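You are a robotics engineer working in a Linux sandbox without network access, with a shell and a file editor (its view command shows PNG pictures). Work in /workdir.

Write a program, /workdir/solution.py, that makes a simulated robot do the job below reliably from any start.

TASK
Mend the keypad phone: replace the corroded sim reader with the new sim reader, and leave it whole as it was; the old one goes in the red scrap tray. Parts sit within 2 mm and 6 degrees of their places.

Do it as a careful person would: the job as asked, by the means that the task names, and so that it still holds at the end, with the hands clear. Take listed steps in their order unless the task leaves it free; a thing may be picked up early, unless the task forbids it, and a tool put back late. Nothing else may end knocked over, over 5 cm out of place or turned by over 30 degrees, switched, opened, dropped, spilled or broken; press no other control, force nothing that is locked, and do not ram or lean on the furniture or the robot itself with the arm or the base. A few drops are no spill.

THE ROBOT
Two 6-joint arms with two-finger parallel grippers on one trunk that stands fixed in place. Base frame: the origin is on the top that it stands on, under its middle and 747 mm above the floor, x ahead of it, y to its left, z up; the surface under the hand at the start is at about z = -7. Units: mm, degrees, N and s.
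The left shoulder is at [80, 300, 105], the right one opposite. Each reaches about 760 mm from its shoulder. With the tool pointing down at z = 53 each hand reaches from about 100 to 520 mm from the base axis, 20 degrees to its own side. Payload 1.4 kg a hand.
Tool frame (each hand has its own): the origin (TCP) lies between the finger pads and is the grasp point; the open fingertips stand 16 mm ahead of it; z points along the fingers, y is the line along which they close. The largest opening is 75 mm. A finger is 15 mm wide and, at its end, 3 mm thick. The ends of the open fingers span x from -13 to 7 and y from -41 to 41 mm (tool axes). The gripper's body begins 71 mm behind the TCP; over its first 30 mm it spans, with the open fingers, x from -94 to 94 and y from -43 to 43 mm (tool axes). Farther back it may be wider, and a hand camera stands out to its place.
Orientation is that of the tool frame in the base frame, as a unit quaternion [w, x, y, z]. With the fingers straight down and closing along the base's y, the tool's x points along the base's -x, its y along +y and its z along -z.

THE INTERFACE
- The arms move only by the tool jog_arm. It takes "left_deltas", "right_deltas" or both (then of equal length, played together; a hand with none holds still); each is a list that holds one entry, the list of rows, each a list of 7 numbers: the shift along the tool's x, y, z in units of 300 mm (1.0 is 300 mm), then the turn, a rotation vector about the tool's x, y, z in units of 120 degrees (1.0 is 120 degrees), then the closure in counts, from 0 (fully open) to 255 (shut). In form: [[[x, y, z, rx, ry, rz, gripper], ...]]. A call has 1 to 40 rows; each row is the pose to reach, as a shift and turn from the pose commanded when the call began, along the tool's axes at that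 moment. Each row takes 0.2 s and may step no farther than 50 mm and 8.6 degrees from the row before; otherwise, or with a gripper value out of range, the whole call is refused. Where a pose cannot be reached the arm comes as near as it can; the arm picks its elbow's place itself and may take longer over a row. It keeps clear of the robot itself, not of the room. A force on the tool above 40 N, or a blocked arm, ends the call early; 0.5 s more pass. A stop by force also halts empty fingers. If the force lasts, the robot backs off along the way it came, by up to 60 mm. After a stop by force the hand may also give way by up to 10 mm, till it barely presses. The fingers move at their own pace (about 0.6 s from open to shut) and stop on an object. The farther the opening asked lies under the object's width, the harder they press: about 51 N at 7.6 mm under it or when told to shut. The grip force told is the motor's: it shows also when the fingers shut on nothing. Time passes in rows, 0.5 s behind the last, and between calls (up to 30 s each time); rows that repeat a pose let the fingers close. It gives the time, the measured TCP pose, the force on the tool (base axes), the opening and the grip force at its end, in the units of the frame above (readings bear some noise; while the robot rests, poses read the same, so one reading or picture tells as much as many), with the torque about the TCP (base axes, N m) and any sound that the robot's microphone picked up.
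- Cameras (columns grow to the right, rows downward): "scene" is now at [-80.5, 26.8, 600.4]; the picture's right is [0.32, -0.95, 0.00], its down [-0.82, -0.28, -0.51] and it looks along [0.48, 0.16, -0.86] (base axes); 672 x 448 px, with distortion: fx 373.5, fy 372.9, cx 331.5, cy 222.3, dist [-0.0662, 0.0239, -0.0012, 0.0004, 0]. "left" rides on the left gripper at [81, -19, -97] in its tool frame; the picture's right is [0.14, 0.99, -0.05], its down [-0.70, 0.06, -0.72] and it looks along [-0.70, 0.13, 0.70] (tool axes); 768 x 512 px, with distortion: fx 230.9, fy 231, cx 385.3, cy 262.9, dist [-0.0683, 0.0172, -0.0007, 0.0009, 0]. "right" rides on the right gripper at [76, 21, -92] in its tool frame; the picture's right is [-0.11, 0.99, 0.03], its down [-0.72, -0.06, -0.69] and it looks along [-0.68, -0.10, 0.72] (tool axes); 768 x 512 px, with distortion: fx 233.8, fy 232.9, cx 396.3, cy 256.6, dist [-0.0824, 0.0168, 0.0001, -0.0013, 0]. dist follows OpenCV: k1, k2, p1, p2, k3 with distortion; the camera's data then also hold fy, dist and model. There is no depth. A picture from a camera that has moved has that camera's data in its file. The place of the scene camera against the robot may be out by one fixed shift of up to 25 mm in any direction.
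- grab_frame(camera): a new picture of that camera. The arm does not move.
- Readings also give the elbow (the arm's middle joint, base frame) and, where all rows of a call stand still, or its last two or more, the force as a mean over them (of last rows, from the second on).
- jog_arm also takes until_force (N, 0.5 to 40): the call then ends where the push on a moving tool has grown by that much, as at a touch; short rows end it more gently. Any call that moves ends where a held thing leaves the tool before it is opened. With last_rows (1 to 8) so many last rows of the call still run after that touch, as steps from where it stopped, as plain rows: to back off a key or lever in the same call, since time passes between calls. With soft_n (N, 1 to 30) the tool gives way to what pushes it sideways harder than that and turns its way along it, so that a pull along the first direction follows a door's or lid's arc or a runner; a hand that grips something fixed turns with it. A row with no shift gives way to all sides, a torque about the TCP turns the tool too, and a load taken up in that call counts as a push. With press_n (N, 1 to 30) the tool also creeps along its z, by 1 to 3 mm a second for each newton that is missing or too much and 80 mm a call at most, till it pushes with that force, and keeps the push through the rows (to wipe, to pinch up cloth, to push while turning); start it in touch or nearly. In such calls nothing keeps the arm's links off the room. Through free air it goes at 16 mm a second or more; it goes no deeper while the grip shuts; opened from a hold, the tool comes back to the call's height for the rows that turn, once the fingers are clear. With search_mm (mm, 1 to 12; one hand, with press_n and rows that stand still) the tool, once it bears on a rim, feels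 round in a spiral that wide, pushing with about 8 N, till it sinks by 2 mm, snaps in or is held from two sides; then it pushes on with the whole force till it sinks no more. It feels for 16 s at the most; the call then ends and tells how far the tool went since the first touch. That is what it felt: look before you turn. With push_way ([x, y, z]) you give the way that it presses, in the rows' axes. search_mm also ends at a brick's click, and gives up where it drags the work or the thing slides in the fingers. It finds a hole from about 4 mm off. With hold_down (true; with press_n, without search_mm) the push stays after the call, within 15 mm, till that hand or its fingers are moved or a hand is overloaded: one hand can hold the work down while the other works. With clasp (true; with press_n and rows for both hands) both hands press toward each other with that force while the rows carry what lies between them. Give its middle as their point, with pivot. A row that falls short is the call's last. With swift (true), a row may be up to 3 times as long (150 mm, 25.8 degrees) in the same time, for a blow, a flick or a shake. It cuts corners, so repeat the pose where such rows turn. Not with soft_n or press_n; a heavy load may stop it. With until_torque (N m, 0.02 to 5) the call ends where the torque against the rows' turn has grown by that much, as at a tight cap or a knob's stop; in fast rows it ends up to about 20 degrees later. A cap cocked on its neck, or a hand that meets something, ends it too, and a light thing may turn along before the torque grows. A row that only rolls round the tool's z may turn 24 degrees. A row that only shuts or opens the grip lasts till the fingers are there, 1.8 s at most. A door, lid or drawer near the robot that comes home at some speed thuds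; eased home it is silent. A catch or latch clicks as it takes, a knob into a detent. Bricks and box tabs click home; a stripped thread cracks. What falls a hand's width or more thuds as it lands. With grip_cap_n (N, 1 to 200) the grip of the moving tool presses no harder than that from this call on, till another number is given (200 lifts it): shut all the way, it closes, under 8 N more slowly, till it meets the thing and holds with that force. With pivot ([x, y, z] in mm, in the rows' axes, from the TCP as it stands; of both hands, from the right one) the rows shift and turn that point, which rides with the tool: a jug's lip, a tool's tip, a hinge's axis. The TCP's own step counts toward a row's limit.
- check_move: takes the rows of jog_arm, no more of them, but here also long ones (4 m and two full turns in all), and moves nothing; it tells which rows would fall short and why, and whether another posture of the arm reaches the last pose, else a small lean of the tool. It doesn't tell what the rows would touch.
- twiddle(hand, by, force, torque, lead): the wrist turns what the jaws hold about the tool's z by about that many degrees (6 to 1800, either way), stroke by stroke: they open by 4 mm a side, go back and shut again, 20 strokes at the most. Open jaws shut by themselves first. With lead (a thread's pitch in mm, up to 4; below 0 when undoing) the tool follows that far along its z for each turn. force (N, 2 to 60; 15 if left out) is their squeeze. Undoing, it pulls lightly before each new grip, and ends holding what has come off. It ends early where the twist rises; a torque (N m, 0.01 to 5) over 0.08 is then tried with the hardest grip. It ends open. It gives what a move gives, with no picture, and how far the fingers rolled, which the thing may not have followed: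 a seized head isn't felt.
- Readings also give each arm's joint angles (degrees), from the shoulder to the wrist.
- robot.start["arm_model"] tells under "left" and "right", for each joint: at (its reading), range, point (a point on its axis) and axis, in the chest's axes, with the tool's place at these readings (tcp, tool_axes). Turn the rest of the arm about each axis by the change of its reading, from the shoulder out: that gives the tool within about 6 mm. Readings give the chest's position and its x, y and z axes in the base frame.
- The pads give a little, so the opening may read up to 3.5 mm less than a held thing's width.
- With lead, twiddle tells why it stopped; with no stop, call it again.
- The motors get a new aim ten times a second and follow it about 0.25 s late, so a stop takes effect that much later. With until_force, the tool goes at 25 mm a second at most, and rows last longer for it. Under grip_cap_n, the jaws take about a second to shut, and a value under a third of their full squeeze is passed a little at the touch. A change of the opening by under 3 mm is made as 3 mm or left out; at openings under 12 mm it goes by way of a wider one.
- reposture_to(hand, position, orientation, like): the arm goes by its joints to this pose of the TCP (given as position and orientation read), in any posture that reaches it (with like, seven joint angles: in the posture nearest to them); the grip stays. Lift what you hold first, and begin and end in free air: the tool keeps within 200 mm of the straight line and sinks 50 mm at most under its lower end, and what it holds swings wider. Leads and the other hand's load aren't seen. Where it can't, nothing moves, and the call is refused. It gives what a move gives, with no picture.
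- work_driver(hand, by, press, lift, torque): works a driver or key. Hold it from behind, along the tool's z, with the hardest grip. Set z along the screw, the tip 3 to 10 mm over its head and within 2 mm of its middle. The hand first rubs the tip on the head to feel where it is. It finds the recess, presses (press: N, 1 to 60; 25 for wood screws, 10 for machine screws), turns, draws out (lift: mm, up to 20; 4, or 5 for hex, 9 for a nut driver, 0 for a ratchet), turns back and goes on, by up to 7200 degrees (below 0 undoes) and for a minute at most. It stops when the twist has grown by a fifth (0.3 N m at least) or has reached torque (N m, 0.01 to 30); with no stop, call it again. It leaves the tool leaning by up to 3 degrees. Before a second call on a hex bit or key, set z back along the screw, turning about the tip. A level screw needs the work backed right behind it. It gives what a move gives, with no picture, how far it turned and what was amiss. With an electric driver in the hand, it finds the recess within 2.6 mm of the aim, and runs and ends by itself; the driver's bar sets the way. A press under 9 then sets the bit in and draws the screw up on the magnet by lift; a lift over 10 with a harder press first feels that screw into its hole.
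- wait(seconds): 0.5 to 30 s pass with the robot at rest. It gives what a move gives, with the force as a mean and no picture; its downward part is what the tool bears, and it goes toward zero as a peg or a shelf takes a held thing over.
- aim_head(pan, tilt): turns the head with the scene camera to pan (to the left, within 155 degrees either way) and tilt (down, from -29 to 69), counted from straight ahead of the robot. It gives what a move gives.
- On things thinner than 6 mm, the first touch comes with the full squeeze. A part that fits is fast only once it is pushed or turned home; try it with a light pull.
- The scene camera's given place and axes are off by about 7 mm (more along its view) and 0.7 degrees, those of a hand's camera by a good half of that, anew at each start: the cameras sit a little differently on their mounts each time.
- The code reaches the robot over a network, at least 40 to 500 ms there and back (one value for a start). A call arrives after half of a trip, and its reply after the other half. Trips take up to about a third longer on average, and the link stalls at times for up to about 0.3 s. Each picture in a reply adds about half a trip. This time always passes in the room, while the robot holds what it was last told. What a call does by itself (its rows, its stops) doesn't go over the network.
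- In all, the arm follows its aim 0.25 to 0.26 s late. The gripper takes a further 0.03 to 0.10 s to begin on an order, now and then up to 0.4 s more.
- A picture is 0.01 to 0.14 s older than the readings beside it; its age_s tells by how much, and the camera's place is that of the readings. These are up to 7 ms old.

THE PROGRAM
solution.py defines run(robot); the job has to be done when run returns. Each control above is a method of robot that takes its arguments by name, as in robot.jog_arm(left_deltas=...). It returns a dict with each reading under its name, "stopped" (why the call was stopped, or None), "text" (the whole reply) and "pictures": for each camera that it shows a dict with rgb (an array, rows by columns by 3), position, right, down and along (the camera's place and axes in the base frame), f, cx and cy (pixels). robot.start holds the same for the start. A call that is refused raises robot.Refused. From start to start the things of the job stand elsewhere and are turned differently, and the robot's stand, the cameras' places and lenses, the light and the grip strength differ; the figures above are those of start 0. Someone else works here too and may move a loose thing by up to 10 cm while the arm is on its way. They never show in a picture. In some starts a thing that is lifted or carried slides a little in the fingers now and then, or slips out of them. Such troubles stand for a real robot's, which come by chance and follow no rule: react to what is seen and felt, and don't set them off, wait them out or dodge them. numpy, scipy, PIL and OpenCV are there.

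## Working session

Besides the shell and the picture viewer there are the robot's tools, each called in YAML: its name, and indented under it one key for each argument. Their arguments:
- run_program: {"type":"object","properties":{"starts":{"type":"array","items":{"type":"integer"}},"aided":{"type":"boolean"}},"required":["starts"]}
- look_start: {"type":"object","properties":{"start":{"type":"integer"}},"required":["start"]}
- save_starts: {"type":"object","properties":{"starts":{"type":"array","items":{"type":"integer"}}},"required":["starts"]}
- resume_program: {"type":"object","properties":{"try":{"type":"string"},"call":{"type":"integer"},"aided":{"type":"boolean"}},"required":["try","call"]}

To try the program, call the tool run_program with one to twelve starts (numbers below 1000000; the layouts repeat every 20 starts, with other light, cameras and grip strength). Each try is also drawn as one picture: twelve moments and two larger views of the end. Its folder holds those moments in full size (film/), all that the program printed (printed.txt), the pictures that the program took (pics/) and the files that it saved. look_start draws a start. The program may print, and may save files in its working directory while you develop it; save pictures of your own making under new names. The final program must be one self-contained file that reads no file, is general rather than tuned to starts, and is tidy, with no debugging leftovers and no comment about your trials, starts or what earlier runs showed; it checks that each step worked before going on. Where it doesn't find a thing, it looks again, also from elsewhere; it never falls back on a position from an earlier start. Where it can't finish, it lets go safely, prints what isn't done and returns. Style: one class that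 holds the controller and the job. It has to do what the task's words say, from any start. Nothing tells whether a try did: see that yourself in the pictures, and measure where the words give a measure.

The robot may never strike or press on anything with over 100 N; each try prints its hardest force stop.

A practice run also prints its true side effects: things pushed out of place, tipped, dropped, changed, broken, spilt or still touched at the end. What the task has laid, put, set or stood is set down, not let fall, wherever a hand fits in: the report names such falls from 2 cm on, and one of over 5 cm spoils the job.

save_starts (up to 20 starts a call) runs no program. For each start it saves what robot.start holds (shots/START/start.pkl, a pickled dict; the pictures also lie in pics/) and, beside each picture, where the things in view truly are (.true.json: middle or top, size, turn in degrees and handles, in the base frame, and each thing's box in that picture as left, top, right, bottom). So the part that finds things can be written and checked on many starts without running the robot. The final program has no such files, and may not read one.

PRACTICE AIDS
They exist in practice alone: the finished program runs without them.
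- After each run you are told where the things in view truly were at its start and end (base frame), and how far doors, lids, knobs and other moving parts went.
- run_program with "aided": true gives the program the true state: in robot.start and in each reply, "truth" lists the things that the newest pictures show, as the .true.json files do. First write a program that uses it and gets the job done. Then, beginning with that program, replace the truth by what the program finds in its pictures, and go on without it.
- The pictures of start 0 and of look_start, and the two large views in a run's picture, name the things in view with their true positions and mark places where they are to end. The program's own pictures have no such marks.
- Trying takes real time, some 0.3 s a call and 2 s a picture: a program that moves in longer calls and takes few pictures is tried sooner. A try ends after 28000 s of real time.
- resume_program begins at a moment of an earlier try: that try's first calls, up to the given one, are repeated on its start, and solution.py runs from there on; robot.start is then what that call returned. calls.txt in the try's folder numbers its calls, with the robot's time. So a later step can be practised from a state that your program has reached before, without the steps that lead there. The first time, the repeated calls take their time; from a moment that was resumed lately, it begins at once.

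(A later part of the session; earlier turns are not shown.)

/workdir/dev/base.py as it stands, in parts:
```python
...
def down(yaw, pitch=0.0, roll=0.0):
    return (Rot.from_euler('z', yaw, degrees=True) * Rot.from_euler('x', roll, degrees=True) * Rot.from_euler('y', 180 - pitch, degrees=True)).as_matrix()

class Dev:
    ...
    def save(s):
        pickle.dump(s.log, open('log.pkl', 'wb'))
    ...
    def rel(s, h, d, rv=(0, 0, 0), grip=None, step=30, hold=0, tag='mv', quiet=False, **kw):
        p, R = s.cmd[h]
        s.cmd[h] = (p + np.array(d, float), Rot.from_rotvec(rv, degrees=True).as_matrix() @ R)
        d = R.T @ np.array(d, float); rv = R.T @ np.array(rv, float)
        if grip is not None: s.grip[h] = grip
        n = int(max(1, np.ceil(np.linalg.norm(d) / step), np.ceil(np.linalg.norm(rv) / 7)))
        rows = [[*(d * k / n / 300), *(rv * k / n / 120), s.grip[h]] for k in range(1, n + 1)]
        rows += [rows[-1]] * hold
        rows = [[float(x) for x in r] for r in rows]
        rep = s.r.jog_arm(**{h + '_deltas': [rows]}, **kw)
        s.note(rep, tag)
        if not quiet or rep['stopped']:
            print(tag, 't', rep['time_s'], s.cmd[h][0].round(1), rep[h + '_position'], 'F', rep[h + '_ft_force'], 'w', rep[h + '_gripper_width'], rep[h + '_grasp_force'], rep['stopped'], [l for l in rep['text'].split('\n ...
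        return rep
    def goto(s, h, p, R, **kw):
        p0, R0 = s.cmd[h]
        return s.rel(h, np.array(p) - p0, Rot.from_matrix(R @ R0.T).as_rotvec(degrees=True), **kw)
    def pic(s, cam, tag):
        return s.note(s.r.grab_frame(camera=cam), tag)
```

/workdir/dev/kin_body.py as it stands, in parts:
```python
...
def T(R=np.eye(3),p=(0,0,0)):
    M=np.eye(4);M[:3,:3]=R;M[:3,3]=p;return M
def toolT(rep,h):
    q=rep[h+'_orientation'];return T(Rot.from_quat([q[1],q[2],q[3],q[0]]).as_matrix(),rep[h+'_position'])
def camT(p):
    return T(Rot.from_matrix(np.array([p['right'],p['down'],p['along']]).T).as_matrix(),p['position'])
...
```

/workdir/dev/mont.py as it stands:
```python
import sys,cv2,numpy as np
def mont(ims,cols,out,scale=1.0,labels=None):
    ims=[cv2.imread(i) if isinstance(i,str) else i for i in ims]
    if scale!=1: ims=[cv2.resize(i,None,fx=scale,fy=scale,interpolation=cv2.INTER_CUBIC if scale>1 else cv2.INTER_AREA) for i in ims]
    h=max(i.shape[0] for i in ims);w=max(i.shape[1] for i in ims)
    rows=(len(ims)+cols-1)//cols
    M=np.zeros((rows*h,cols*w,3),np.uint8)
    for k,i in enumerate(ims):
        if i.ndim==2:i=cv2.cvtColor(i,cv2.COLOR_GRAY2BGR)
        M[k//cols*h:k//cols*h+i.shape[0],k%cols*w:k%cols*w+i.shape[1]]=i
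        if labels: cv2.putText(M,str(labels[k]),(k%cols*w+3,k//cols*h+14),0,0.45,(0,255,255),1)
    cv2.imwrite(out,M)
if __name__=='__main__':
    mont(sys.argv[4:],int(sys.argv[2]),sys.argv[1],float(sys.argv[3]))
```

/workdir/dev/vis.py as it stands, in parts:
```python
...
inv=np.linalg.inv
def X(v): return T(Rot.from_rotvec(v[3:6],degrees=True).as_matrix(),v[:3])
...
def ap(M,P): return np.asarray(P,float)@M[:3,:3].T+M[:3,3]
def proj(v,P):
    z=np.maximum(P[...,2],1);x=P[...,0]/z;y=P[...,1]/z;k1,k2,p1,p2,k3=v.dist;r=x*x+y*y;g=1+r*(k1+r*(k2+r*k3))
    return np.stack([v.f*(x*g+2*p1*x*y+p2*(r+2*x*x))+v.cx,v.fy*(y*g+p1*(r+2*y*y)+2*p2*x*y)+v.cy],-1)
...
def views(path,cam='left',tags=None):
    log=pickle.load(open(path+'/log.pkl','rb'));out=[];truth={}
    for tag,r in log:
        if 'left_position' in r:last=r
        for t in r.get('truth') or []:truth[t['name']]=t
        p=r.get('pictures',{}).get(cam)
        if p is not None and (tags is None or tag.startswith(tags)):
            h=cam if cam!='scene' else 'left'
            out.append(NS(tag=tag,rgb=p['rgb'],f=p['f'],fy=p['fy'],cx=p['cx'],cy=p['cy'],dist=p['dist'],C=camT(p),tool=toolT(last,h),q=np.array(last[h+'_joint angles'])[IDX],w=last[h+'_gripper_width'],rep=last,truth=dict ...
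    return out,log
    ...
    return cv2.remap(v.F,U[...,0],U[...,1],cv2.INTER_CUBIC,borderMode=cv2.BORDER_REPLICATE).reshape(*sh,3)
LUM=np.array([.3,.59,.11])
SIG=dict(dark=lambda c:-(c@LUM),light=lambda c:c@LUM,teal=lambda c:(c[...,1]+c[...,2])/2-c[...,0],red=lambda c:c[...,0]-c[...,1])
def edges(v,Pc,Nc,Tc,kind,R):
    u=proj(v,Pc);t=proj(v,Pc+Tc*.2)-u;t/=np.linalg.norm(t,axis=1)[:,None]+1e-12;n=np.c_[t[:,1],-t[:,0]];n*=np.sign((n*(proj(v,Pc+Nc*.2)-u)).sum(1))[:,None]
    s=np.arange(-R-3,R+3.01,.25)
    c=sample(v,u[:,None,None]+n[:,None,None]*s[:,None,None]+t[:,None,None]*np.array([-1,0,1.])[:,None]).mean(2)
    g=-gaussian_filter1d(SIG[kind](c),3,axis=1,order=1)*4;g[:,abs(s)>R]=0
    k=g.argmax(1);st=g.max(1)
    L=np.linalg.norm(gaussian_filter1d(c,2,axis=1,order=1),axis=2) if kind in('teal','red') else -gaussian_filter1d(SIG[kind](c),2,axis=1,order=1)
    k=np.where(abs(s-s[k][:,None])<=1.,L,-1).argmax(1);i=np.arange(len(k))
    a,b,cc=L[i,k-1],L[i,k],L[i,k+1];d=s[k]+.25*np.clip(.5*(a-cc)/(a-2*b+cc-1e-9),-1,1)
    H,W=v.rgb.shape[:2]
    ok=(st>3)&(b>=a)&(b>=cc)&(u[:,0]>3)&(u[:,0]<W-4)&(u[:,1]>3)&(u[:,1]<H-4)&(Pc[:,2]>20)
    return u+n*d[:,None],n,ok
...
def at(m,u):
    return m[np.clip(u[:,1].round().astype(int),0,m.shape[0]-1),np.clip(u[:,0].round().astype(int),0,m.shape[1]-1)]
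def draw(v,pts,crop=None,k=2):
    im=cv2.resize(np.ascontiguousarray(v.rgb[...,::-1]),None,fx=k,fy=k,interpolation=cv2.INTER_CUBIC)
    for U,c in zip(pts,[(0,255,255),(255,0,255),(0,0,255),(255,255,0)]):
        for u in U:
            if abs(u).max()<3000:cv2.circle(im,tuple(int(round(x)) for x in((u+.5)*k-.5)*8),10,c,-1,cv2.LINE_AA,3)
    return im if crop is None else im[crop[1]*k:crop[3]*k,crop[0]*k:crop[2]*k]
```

```bash
cd /workdir/dev
python3 -c "
from vis import *
ims=[]
for s in (6,0,9):
    V,log=views(f'../runs/004_start{s}',tags='g')
    for v,sg in ((V[4],-1),(V[4],1),(V[2],-1),(V[2],1),(V[3],0)):
        E=inv(v.C)@v.tool;u=proj(v,ap(E,[[0,sg*v.w/2,16],[7,sg*v.w/2,16],[0,sg*v.w/2,0]]));c=u[0].astype(int)
        ims.append(draw(v,[u],(c[0]-30,c[1]-25,c[0]+30,c[1]+35),6))
mont(ims,5,'../v/a.png')
"
cd ..; cat > dev/e4.py <<'EOF'
def run(robot):
    d = Dev(robot); h = 'left'
    try:
        c = d.truth['teal back cover']; P = np.array(c['centre']); yaw = c['yaw'] + 90
        Z = Rot.from_euler('z', yaw, degrees=True).as_matrix()
        d.goto(h, P + [0, 0, 90], down(yaw), hold=1)
        d.goto(h, P + [0, 0, 42], down(yaw), hold=3); d.pic(h, 'L')
        d.goto('right', P + Z @ [0, -150, 50], down(yaw + 85, 25), hold=3); d.pic('right', 'R')
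        d.goto('right', P + Z @ [0, -85, 22], down(yaw + 85, 35), hold=3); d.pic('right', 'R')
        d.rel(h, [0, 0, 0], grip=255, hold=3); d.pic(h, 'L'); d.pic('right', 'R')
        d.goto(h, P + [0, 0, 42], down(yaw - 80), grip=190, hold=3); d.pic(h, 'L'); d.pic('right', 'R')
    finally:
        d.save()
EOF
cat dev/base.py dev/kin_body.py dev/e4.py > solution.py
```

```text
(no output)
```

View /workdir/v/a.png

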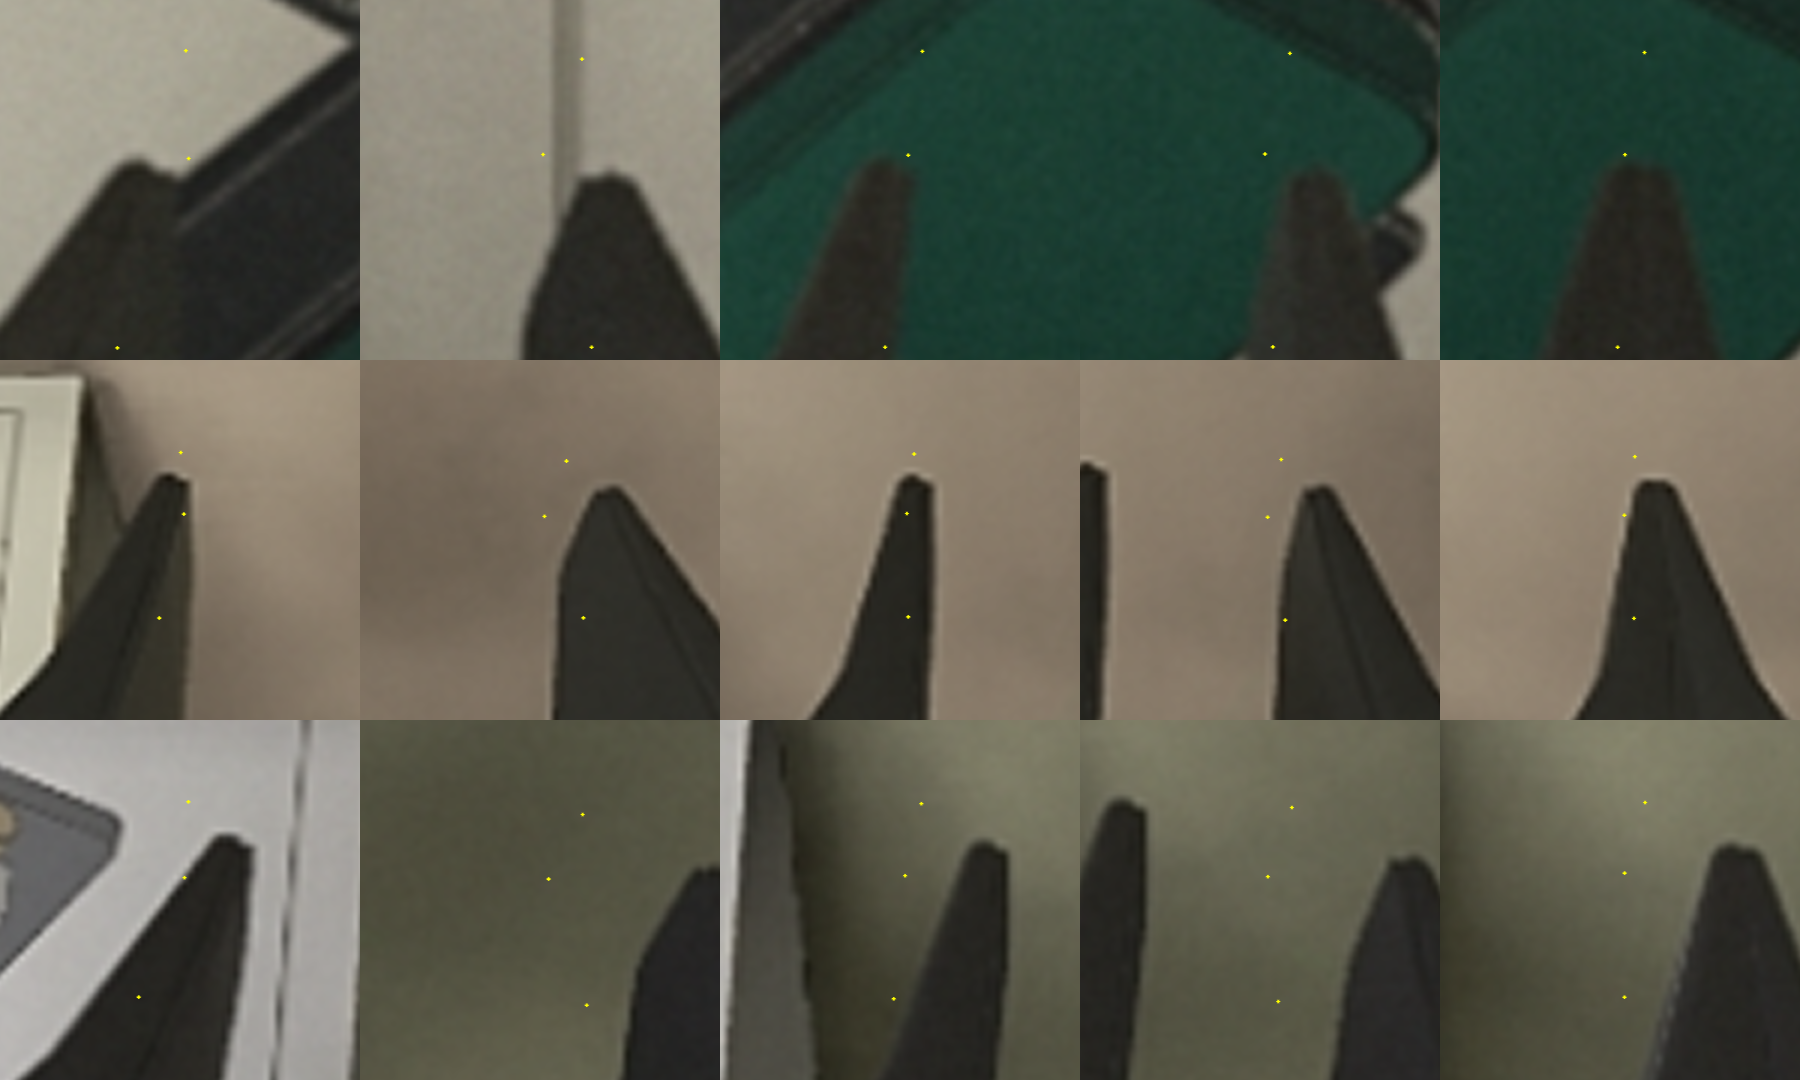

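run_program:
  starts: [0]
  aided: true

```text
start 0: the program ran to its end; ended at 15 s after 13 calls; force stops 0; side effects: none; picture: runs/006_start0/film.png
truly, at the start (base frame, mm): new sim reader middle [251.0, 226.0, 10.0], turned -65.0 degrees; teal back cover middle [303.0, 101.0, 26.0], turned -83.0 degrees; scrap top [335.0, -83.0, -3.0], turned -83.0 degrees; spares rest middle [231.0, 267.0, 0.0], turned -65.0 degrees; red scrap tray middle [335.0, -83.0, 5.0], turned -83.0 degrees; leaflet middle [589.0, 5.0, 136.0], turned -82.0 degrees
truly, at the end (base frame, mm): new sim reader middle [251.0, 226.0, 10.0], turned -65.0 degrees; teal back cover middle [303.0, 101.0, 26.0], turned -83.0 degrees; scrap top [335.0, -83.0, -3.0], turned -83.0 degrees; red scrap tray middle [335.0, -83.0, 5.0], turned -83.0 degrees; spares rest middle [231.0, 267.0, 0.0], turned -65.0 degrees; leaflet middle [589.0, 5.0, 136.0], turned -82.0 degrees
mv t 2.4 [303. 101. 116.] [303.3, 100.8, 114.4] F [3.4, -0.9, 0.7] w 75.0 0.0 None []
mv t 4.0 [303. 101.  68.] [304.4, 99.7, 73.4] F [2.1, 0.6, 2.8] w 75.0 0.0 None []
mv t 8.2 [321.3 -47.9  76. ] [322.6, -51.3, 79.8] F [1.7, 0.0, 2.8] w 75.0 0.0 None []
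mv t 10.3 [313.4  16.6  48. ] [315.0, 5.7, 54.9] F [0.4, -2.3, 3.7] w 75.0 0.0 None []
mv t 12.3 [303. 101.  68.] [305.6, 102.8, 70.8] F [0.1, -0.4, 2.1] w 0.0 36.8 None []
mv t 14.1 [303. 101.  68.] [305.5, 113.2, 67.1] F [-3.3, 7.7, -2.1] w 19.0 0.0 None []
```

```bash
cd /workdir; python3 dev/mont.py v/b.png 2 1 $(ls runs/006_start0/pics/*right.png | sed -n 2,5p)
```

```text
(no output)
```

View /workdir/v/b.png

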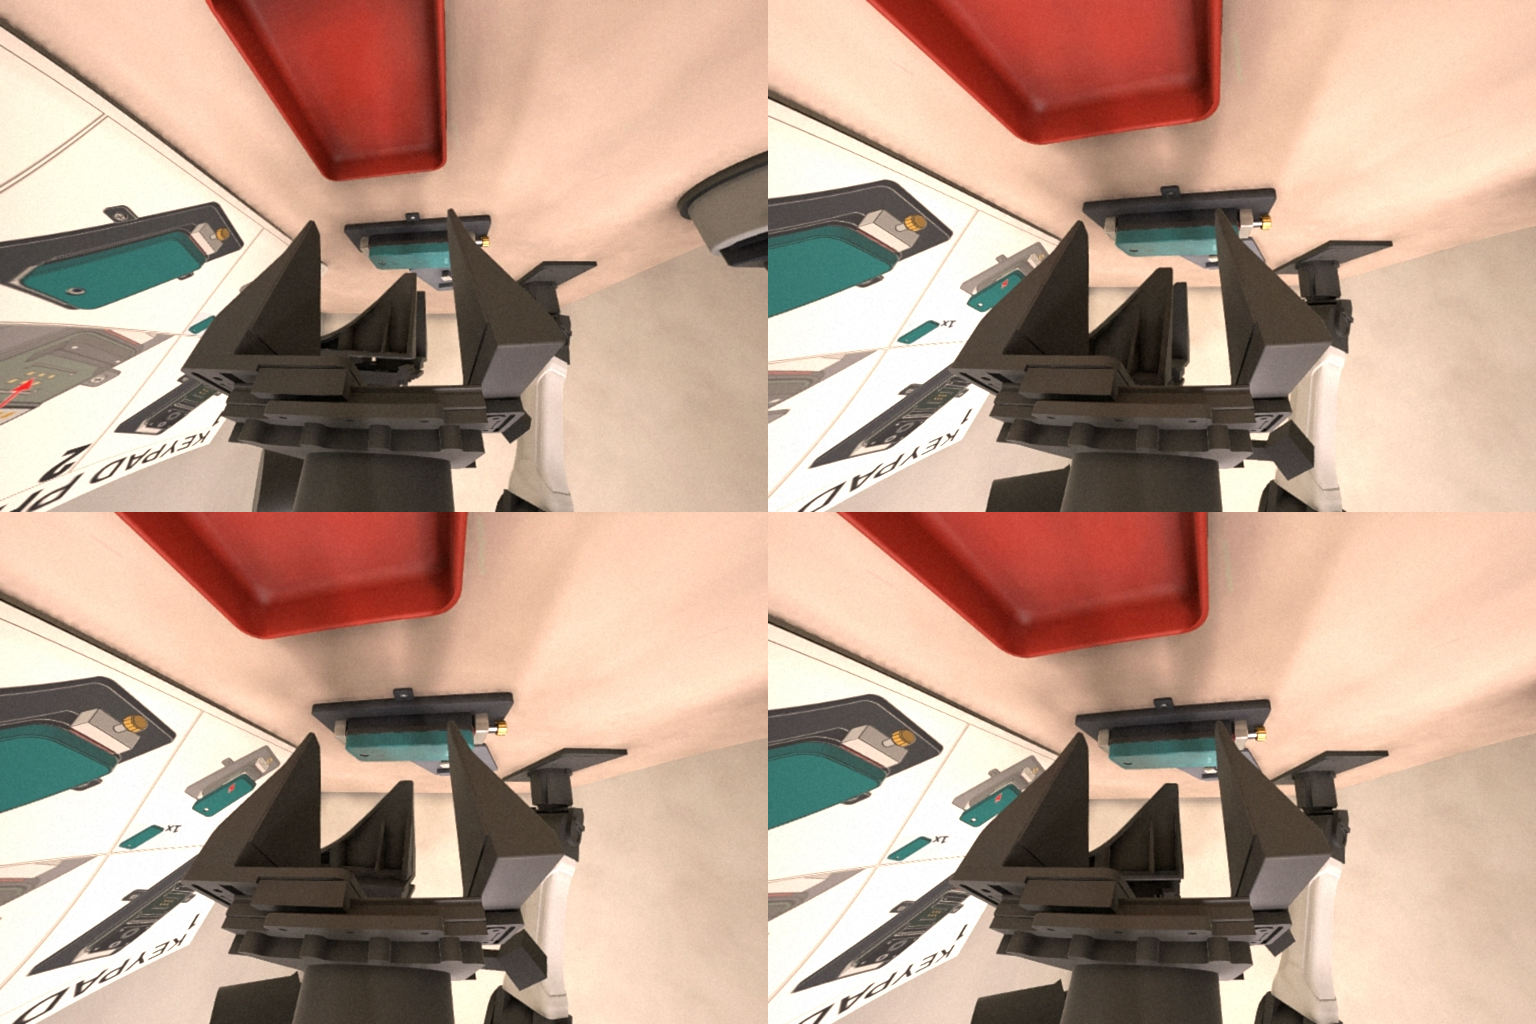

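```bash
cd /workdir/dev; sed -i "s/l.startswith(('left', 'right', 'chest', 'head', 'time'))/l.startswith(('left_', 'right_', 'left joints', 'right joints', 'chest', 'head', 'time'))/" base.py; python3 -c "
from vis import *
V,log=views('../runs/006_start0','right','R')
for t,r in log:
    x=[l for l in r['text'].split('\n') if not l.startswith(('left_','right_','chest','head','time','taken','left joints','right joints'))]
    if x:print(t,x)
    if 'right_position' in r:print(r['right_position'],r['right_ft_force'])
mont([draw(V[1],[],(305,180,520,370),4),draw(V[2],[],(305,180,520,370),4)],2,'../v/a.png')
"
```

```text
[397.4, -294.2, 124.3] [0.1, -0.2, -0.9]
[397.4, -294.0, 124.3] [0.1, 0.5, 0.0]
[397.4, -294.0, 124.3] [-0.2, 0.2, -0.1]
[322.6, -51.3, 79.8] [1.7, 0.0, 2.8]
[315.0, 5.7, 54.9] [0.4, -2.3, 3.7]
[316.3, 12.7, 56.8] [0.3, 0.4, 2.0]
mv ['left hand out of reach, approached as far as the arm can: row 4 (row 4: the arm would meet the other arm; short by 0.0 mm and 4.0 degrees)']
[311.1, 8.0, 53.4] [-1.7, -3.0, 1.9]
```

View /workdir/v/a.png

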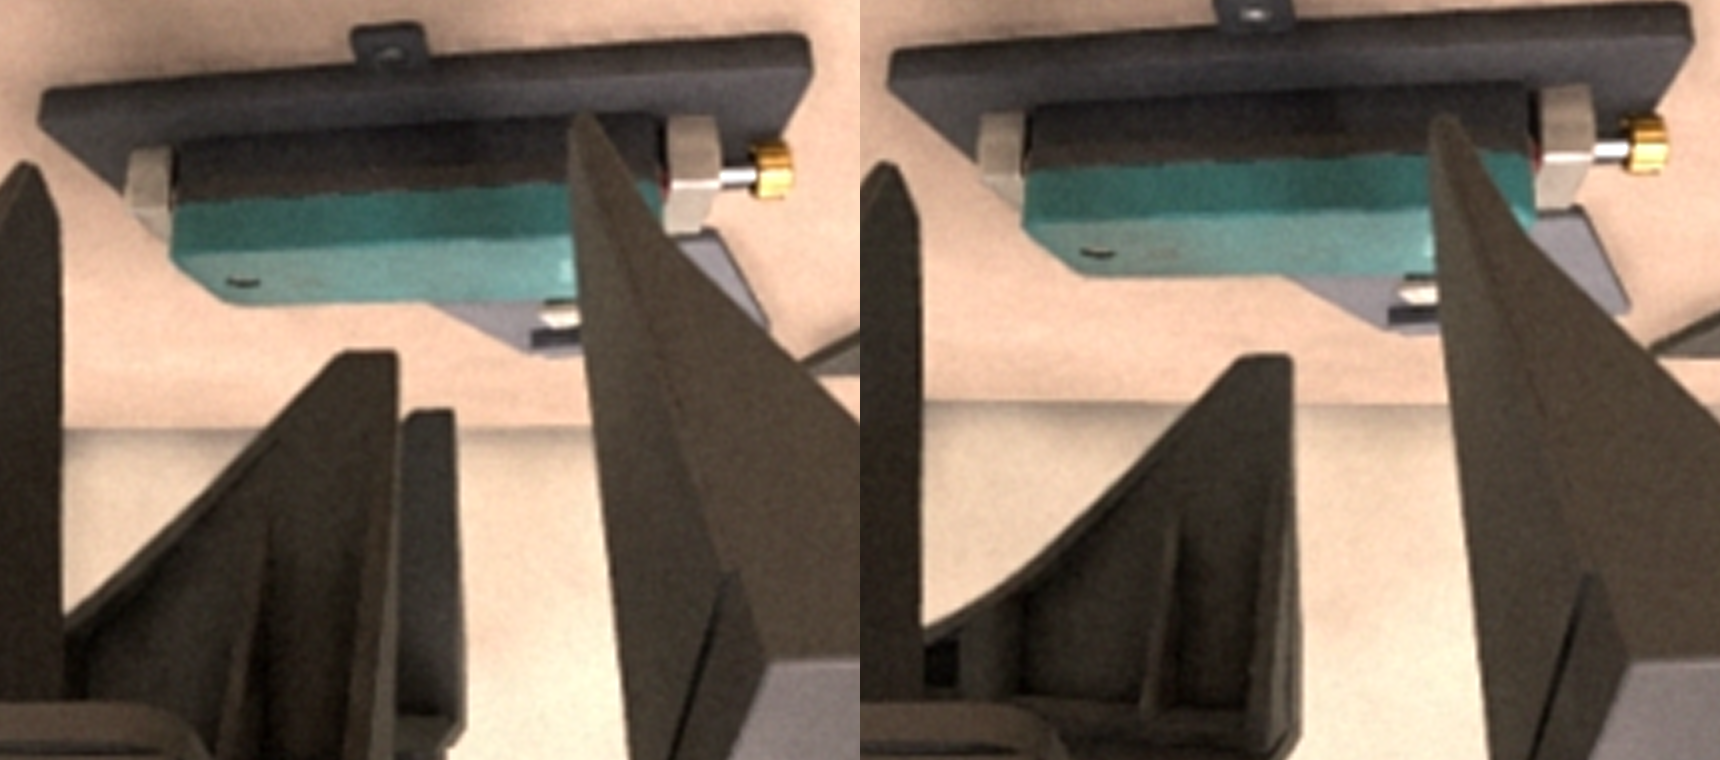

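```bash
cd /workdir/dev; export OMP_NUM_THREADS=1; python3 - <<'EOF'
s=open('vis.py').read()
s=s.replace("    L=np.linalg.norm(gaussian","    c=255*(np.maximum(c,0)/255)**GAM\n    L=np.linalg.norm(gaussian").replace("LUM=np.array","GAM=2.2\nLUM=np.array")
open('vis.py','w').write(s)
EOF
(python3 ba1.py | grep bias) & 
cat > fing.py <<'EOF'
from vis import *
K=dict(xa=5,xb=-4.5,t0=2.7,t0b=2.7,xc=6,xd=-18,t1=5,t2=5,yi=0.,yj=0.,yk=0.)
def verts(g,w,s):
    return np.array([(g['xa'],s*(w/2+g['yi']),16),(g['xa'],s*(w/2+g['t0']),16),(g['xb'],s*(w/2+g['t0b']),16),(g['xb'],s*(w/2+g['yi']),16),
      (g['xc'],s*(w/2+g['yj']),-4),(g['xc'],s*(w/2+g['t1']),-4),(g['xd'],s*(w/2+g['t2']),-4),(g['xd'],s*(w/2+g['yk']),-4)])
def outline(v,E,g):
    W=[];Tn=[];N=[]
    for j,s in enumerate((-1,1)):
        Vx=ap(E,verts(g,v.w,s));h=cv2.convexHull(proj(v,Vx).astype(np.float32),returnPoints=False).ravel()
        for a,b in zip(h,np.roll(h,-1)):
            if a>3 and b>3:continue
            L=np.linalg.norm(Vx[a]-Vx[b])
            for t in (np.linspace(.15,.85,8) if L>5 else np.linspace(.35,.65,4)):
                w=np.zeros(16);w[a+8*j]=t;w[b+8*j]=1-t;W.append(w);Tn.append((Vx[a]-Vx[b])/L);n=t*Vx[a]+(1-t)*Vx[b]-Vx.mean(0);N.append(n/np.linalg.norm(n))
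    return np.array(W),np.array(N),np.array(Tn)
def allv(g,w):return np.r_[verts(g,w,-1),verts(g,w,1)]
S=[]
for s in (0,6,9):
    V,log=views(f'../runs/004_start{s}',tags=('g','view'));S.append(NS(name=f'run{s}',V=[V[5],V[6]]+([V[0],V[1],V[2]] if s!=6 else [])))
for s in range(20):
    if s==11:continue
    d=pickle.load(open(f'../shots/{s}/start.pkl','rb'))
    for h in('left','right'):
        p=d['pictures'][h];S.append(NS(name=f'{s}{h}',V=[NS(rgb=p['rgb'],f=p['f'],fy=p['fy'],cx=p['cx'],cy=p['cy'],dist=p['dist'],C=camT(p),tool=toolT(d,h),w=d[h+'_gripper_width'])]))
def meas(s,R,g):
    E=inv(s.M)@X(s.x)
    for v in s.V:
        W,N,Tn=outline(v,E,g);u,n,ok=edges(v,ap(E,W@allv(g,v.w)),N,Tn,'dark',R);v.W,v.u,v.n=W[ok],u[ok],n[ok]
def res(s,x,g):
    E=inv(s.M)@X(x);return np.concatenate([((proj(v,ap(E,v.W@allv(g,v.w)))-v.u)*v.n).sum(1) for v in s.V])
pr=np.r_[3,3,3,.25,.25,.25]
for s in S:
    v=s.V[0];s.M=inv(v.tool)@v.C;s.x=np.zeros(6);E=inv(s.M);W,N,Tn=outline(v,E,K);P=W@allv(K,v.w);u,n,ok=edges(v,ap(E,P),N,Tn,'dark',1)
    G=np.log(cv2.GaussianBlur((v.rgb@LUM).astype(np.float32),(0,0),1.2)+10);D=np.array([(a,b,c) for a in np.arange(-10,10.1,1) for b in np.arange(-10,10.1,1) for c in np.arange(-12,12.1,3)])
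    U=proj(v,ap(E,P)[None]+D[:,None]);sc=np.clip(at(G,(U+2*n).reshape(-1,2))-at(G,(U-2*n).reshape(-1,2)),-.5,.5).reshape(len(D),-1).mean(1);s.x[:3]=E[:3,:3].T@D[sc.argmax()]
g=dict(K)
for it,R in enumerate((4,3,2,2,2)):
    for s in S:
        meas(s,R,g);s.x=least_squares(lambda x:np.r_[res(s,x,g),.2*x/pr],s.x,loss='soft_l1',f_scale=.3).x;s.e=np.percentile(abs(res(s,s.x,g)),80)
    good=[s for s in S if s.e<1.5*np.median([s.e for s in S])];n=len(K)
    def f(x):
        gg=dict(zip(K,x[:n]));return np.concatenate([np.r_[res(s,x[n+6*i:][:6],gg),.4*x[n+6*i:][:6]/pr] for i,s in enumerate(good)]+[(x[:n]-list(K.values()))*.1])
    x=least_squares(f,np.r_[list(g.values()),np.ravel([s.x for s in good])],loss='soft_l1',f_scale=.3,max_nfev=5).x;g=dict(zip(K,x[:n]))
    for i,s in enumerate(good):s.x=x[n+6*i:][:6]
    print(len(good),{k:round(float(a),2) for k,a in g.items()})
for s in S[:5]:print(s.name,s.x,round(s.e,2),[np.median(abs(res(NS(M=s.M,V=[v]),s.x,g))).round(2) for v in s.V])
print(np.mean([s.x for s in good],0),np.std([s.x for s in good],0))
ims=[]
for s in S[:3]:
  for v in (s.V[0],s.V[-1]):
    u=proj(v,ap(inv(s.M)@X(s.x),v.W@allv(g,v.w)))
    for sg in(-1,1):
        c=proj(v,ap(inv(s.M)@X(s.x),[0,sg*v.w/2,16])).astype(int);ims.append(draw(v,[u],(c[0]-35,c[1]-20,c[0]+35,c[1]+50),5))
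mont(ims,4,'../v/a.png')
EOF
python3 fing.py; wait; python3 -c "print()" 
```

```text
39 {'xa': 4.77, 'xb': -5.06, 't0': 3.01, 't0b': 2.7, 'xc': 6.01, 'xd': -18.53, 't1': 5.36, 't2': 5.0, 'yi': 0.05, 'yj': -0.1, 'yk': -2.03}
37 {'xa': 4.93, 'xb': -6.45, 't0': 2.95, 't0b': 2.7, 'xc': 5.75, 'xd': -22.55, 't1': 5.74, 't2': 5.0, 'yi': -0.03, 'yj': -0.14, 'yk': -0.71}
37 {'xa': 4.97, 'xb': -6.41, 't0': 2.9, 't0b': 2.7, 'xc': 5.15, 'xd': -25.19, 't1': 6.27, 't2': 5.0, 'yi': -0.06, 'yj': -0.13, 'yk': 0.12}
37 {'xa': 6.32, 'xb': -5.09, 't0': 2.92, 't0b': 2.7, 'xc': 6.47, 'xd': -22.9, 't1': 6.34, 't2': 5.0, 'yi': -0.05, 'yj': -0.07, 'yk': 0.14}
38 {'xa': 6.2, 'xb': -5.17, 't0': 2.92, 't0b': 2.7, 'xc': 6.37, 'xd': -23.08, 't1': 6.34, 't2': 5.0, 'yi': -0.05, 'yj': -0.06, 'yk': 0.12}
run0 [ 1.36  1.75 -4.44  0.03 -0.01  0.04] 0.16 [np.float64(0.07), np.float64(0.06), np.float64(0.07), np.float64(0.08), np.float64(0.11)]
run6 [-2.47  0.44 -4.98 -0.04  0.03 -0.05] 0.2 [np.float64(0.08), np.float64(0.06)]
run9 [ 3.98  6.03 -8.1  -0.26  0.08 -0.26] 0.18 [np.float64(0.07), np.float64(0.07), np.float64(0.1), np.float64(0.1), np.float64(0.11)]
0left [ 1.49  1.53 -4.79  0.15  0.07  0.04] 0.16 [np.float64(0.09)]
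0right [ 0.91  0.15  0.02  0.11 -0.03 -0.39] 0.16 [np.float64(0.07)]
[-0.42  0.55 -0.13  0.01  0.    0.01] [4.04 2.72 3.77 0.15 0.04 0.24]
0 bias -0.13 zt=-7.00(+0.0) px=302.80(-0.2) py=100.59(-0.4) pyaw=6.93(-0.1) cl=54.43(-0.1) cw=23.54(-0.5) cr=9.33(+0.3) cz0=25.36(-1.6) cz1=37.85(-0.6) cf=-0.22(-1.7) x0=-83.61(+2.4) x1=84.74(+4.7) pw=33.46(-0.5) pr=6.02(+0.0) ph=7.58(+1.6) tx=0.38(+0.4) tl=7.94(-0.1) tw=47.03(-1.0) th=2.02(-1.0) rx=231.12(+0.1) ry=267.30(+0.3) ryaw=25.39(+0.4) rl=58.89(-0.1) rw=76.65(+0.2) rh=5.05(+2.0) sx=335.08(+0.1) sy=-82.89(+0.1) syaw=7.09(+0.1) sl=44.02(+0.0) sw=55.47(-0.0) sh=23.57(-0.4) si=1.99(+1.0)
6 bias 0.05 zt=-7.00(+0.0) px=221.75(-0.3) py=213.59(-0.4) pyaw=2.12(+0.1) cl=53.40(-0.1) cw=23.06(-0.5) cr=8.87(-0.1) cz0=25.04(-1.5) cz1=36.89(-0.9) cf=-0.22(-1.7) x0=-82.01(+2.4) x1=82.76(+4.2) pw=32.71(-0.7) pr=5.75(-0.2) ph=7.57(+1.6) tx=0.25(+0.3) tl=7.59(-0.4) tw=45.97(-1.1) th=2.10(-0.9) rx=219.15(+0.1) ry=439.32(+0.3) ryaw=-9.62(+0.4) rl=50.91(-0.1) rw=70.54(+0.0) rh=5.11(+2.1) sx=241.11(+0.1) sy=23.08(+0.1) syaw=8.72(-0.3) sl=47.03(+0.0) sw=62.47(-0.0) sh=24.62(-0.4) si=3.99(+3.0)
9 bias -0.04 zt=-3.00(+0.0) px=304.98(-0.0) py=-40.13(-0.1) pyaw=13.08(+0.1) cl=53.46(-0.0) cw=22.98(-0.6) cr=9.19(+0.2) cz0=25.14(-1.4) cz1=36.87(-0.9) cf=-0.40(-1.9) x0=-81.98(+2.4) x1=82.60(+4.1) pw=32.66(-0.7) pr=5.64(-0.4) ph=7.82(+1.8) tx=0.26(+0.3) tl=7.62(-0.4) tw=45.95(-1.2) th=2.26(-0.7) rx=147.00(-0.0) ry=130.10(+0.1) ryaw=28.11(+0.1) rl=57.58(+0.1) rw=77.53(+0.0) rh=5.22(+2.2) sx=359.03(+0.0) sy=-226.98(+0.0) syaw=17.98(-0.0) sl=47.51(+0.0) sw=55.99(-0.0) sh=23.42(-0.6) si=2.65(+1.7)
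```

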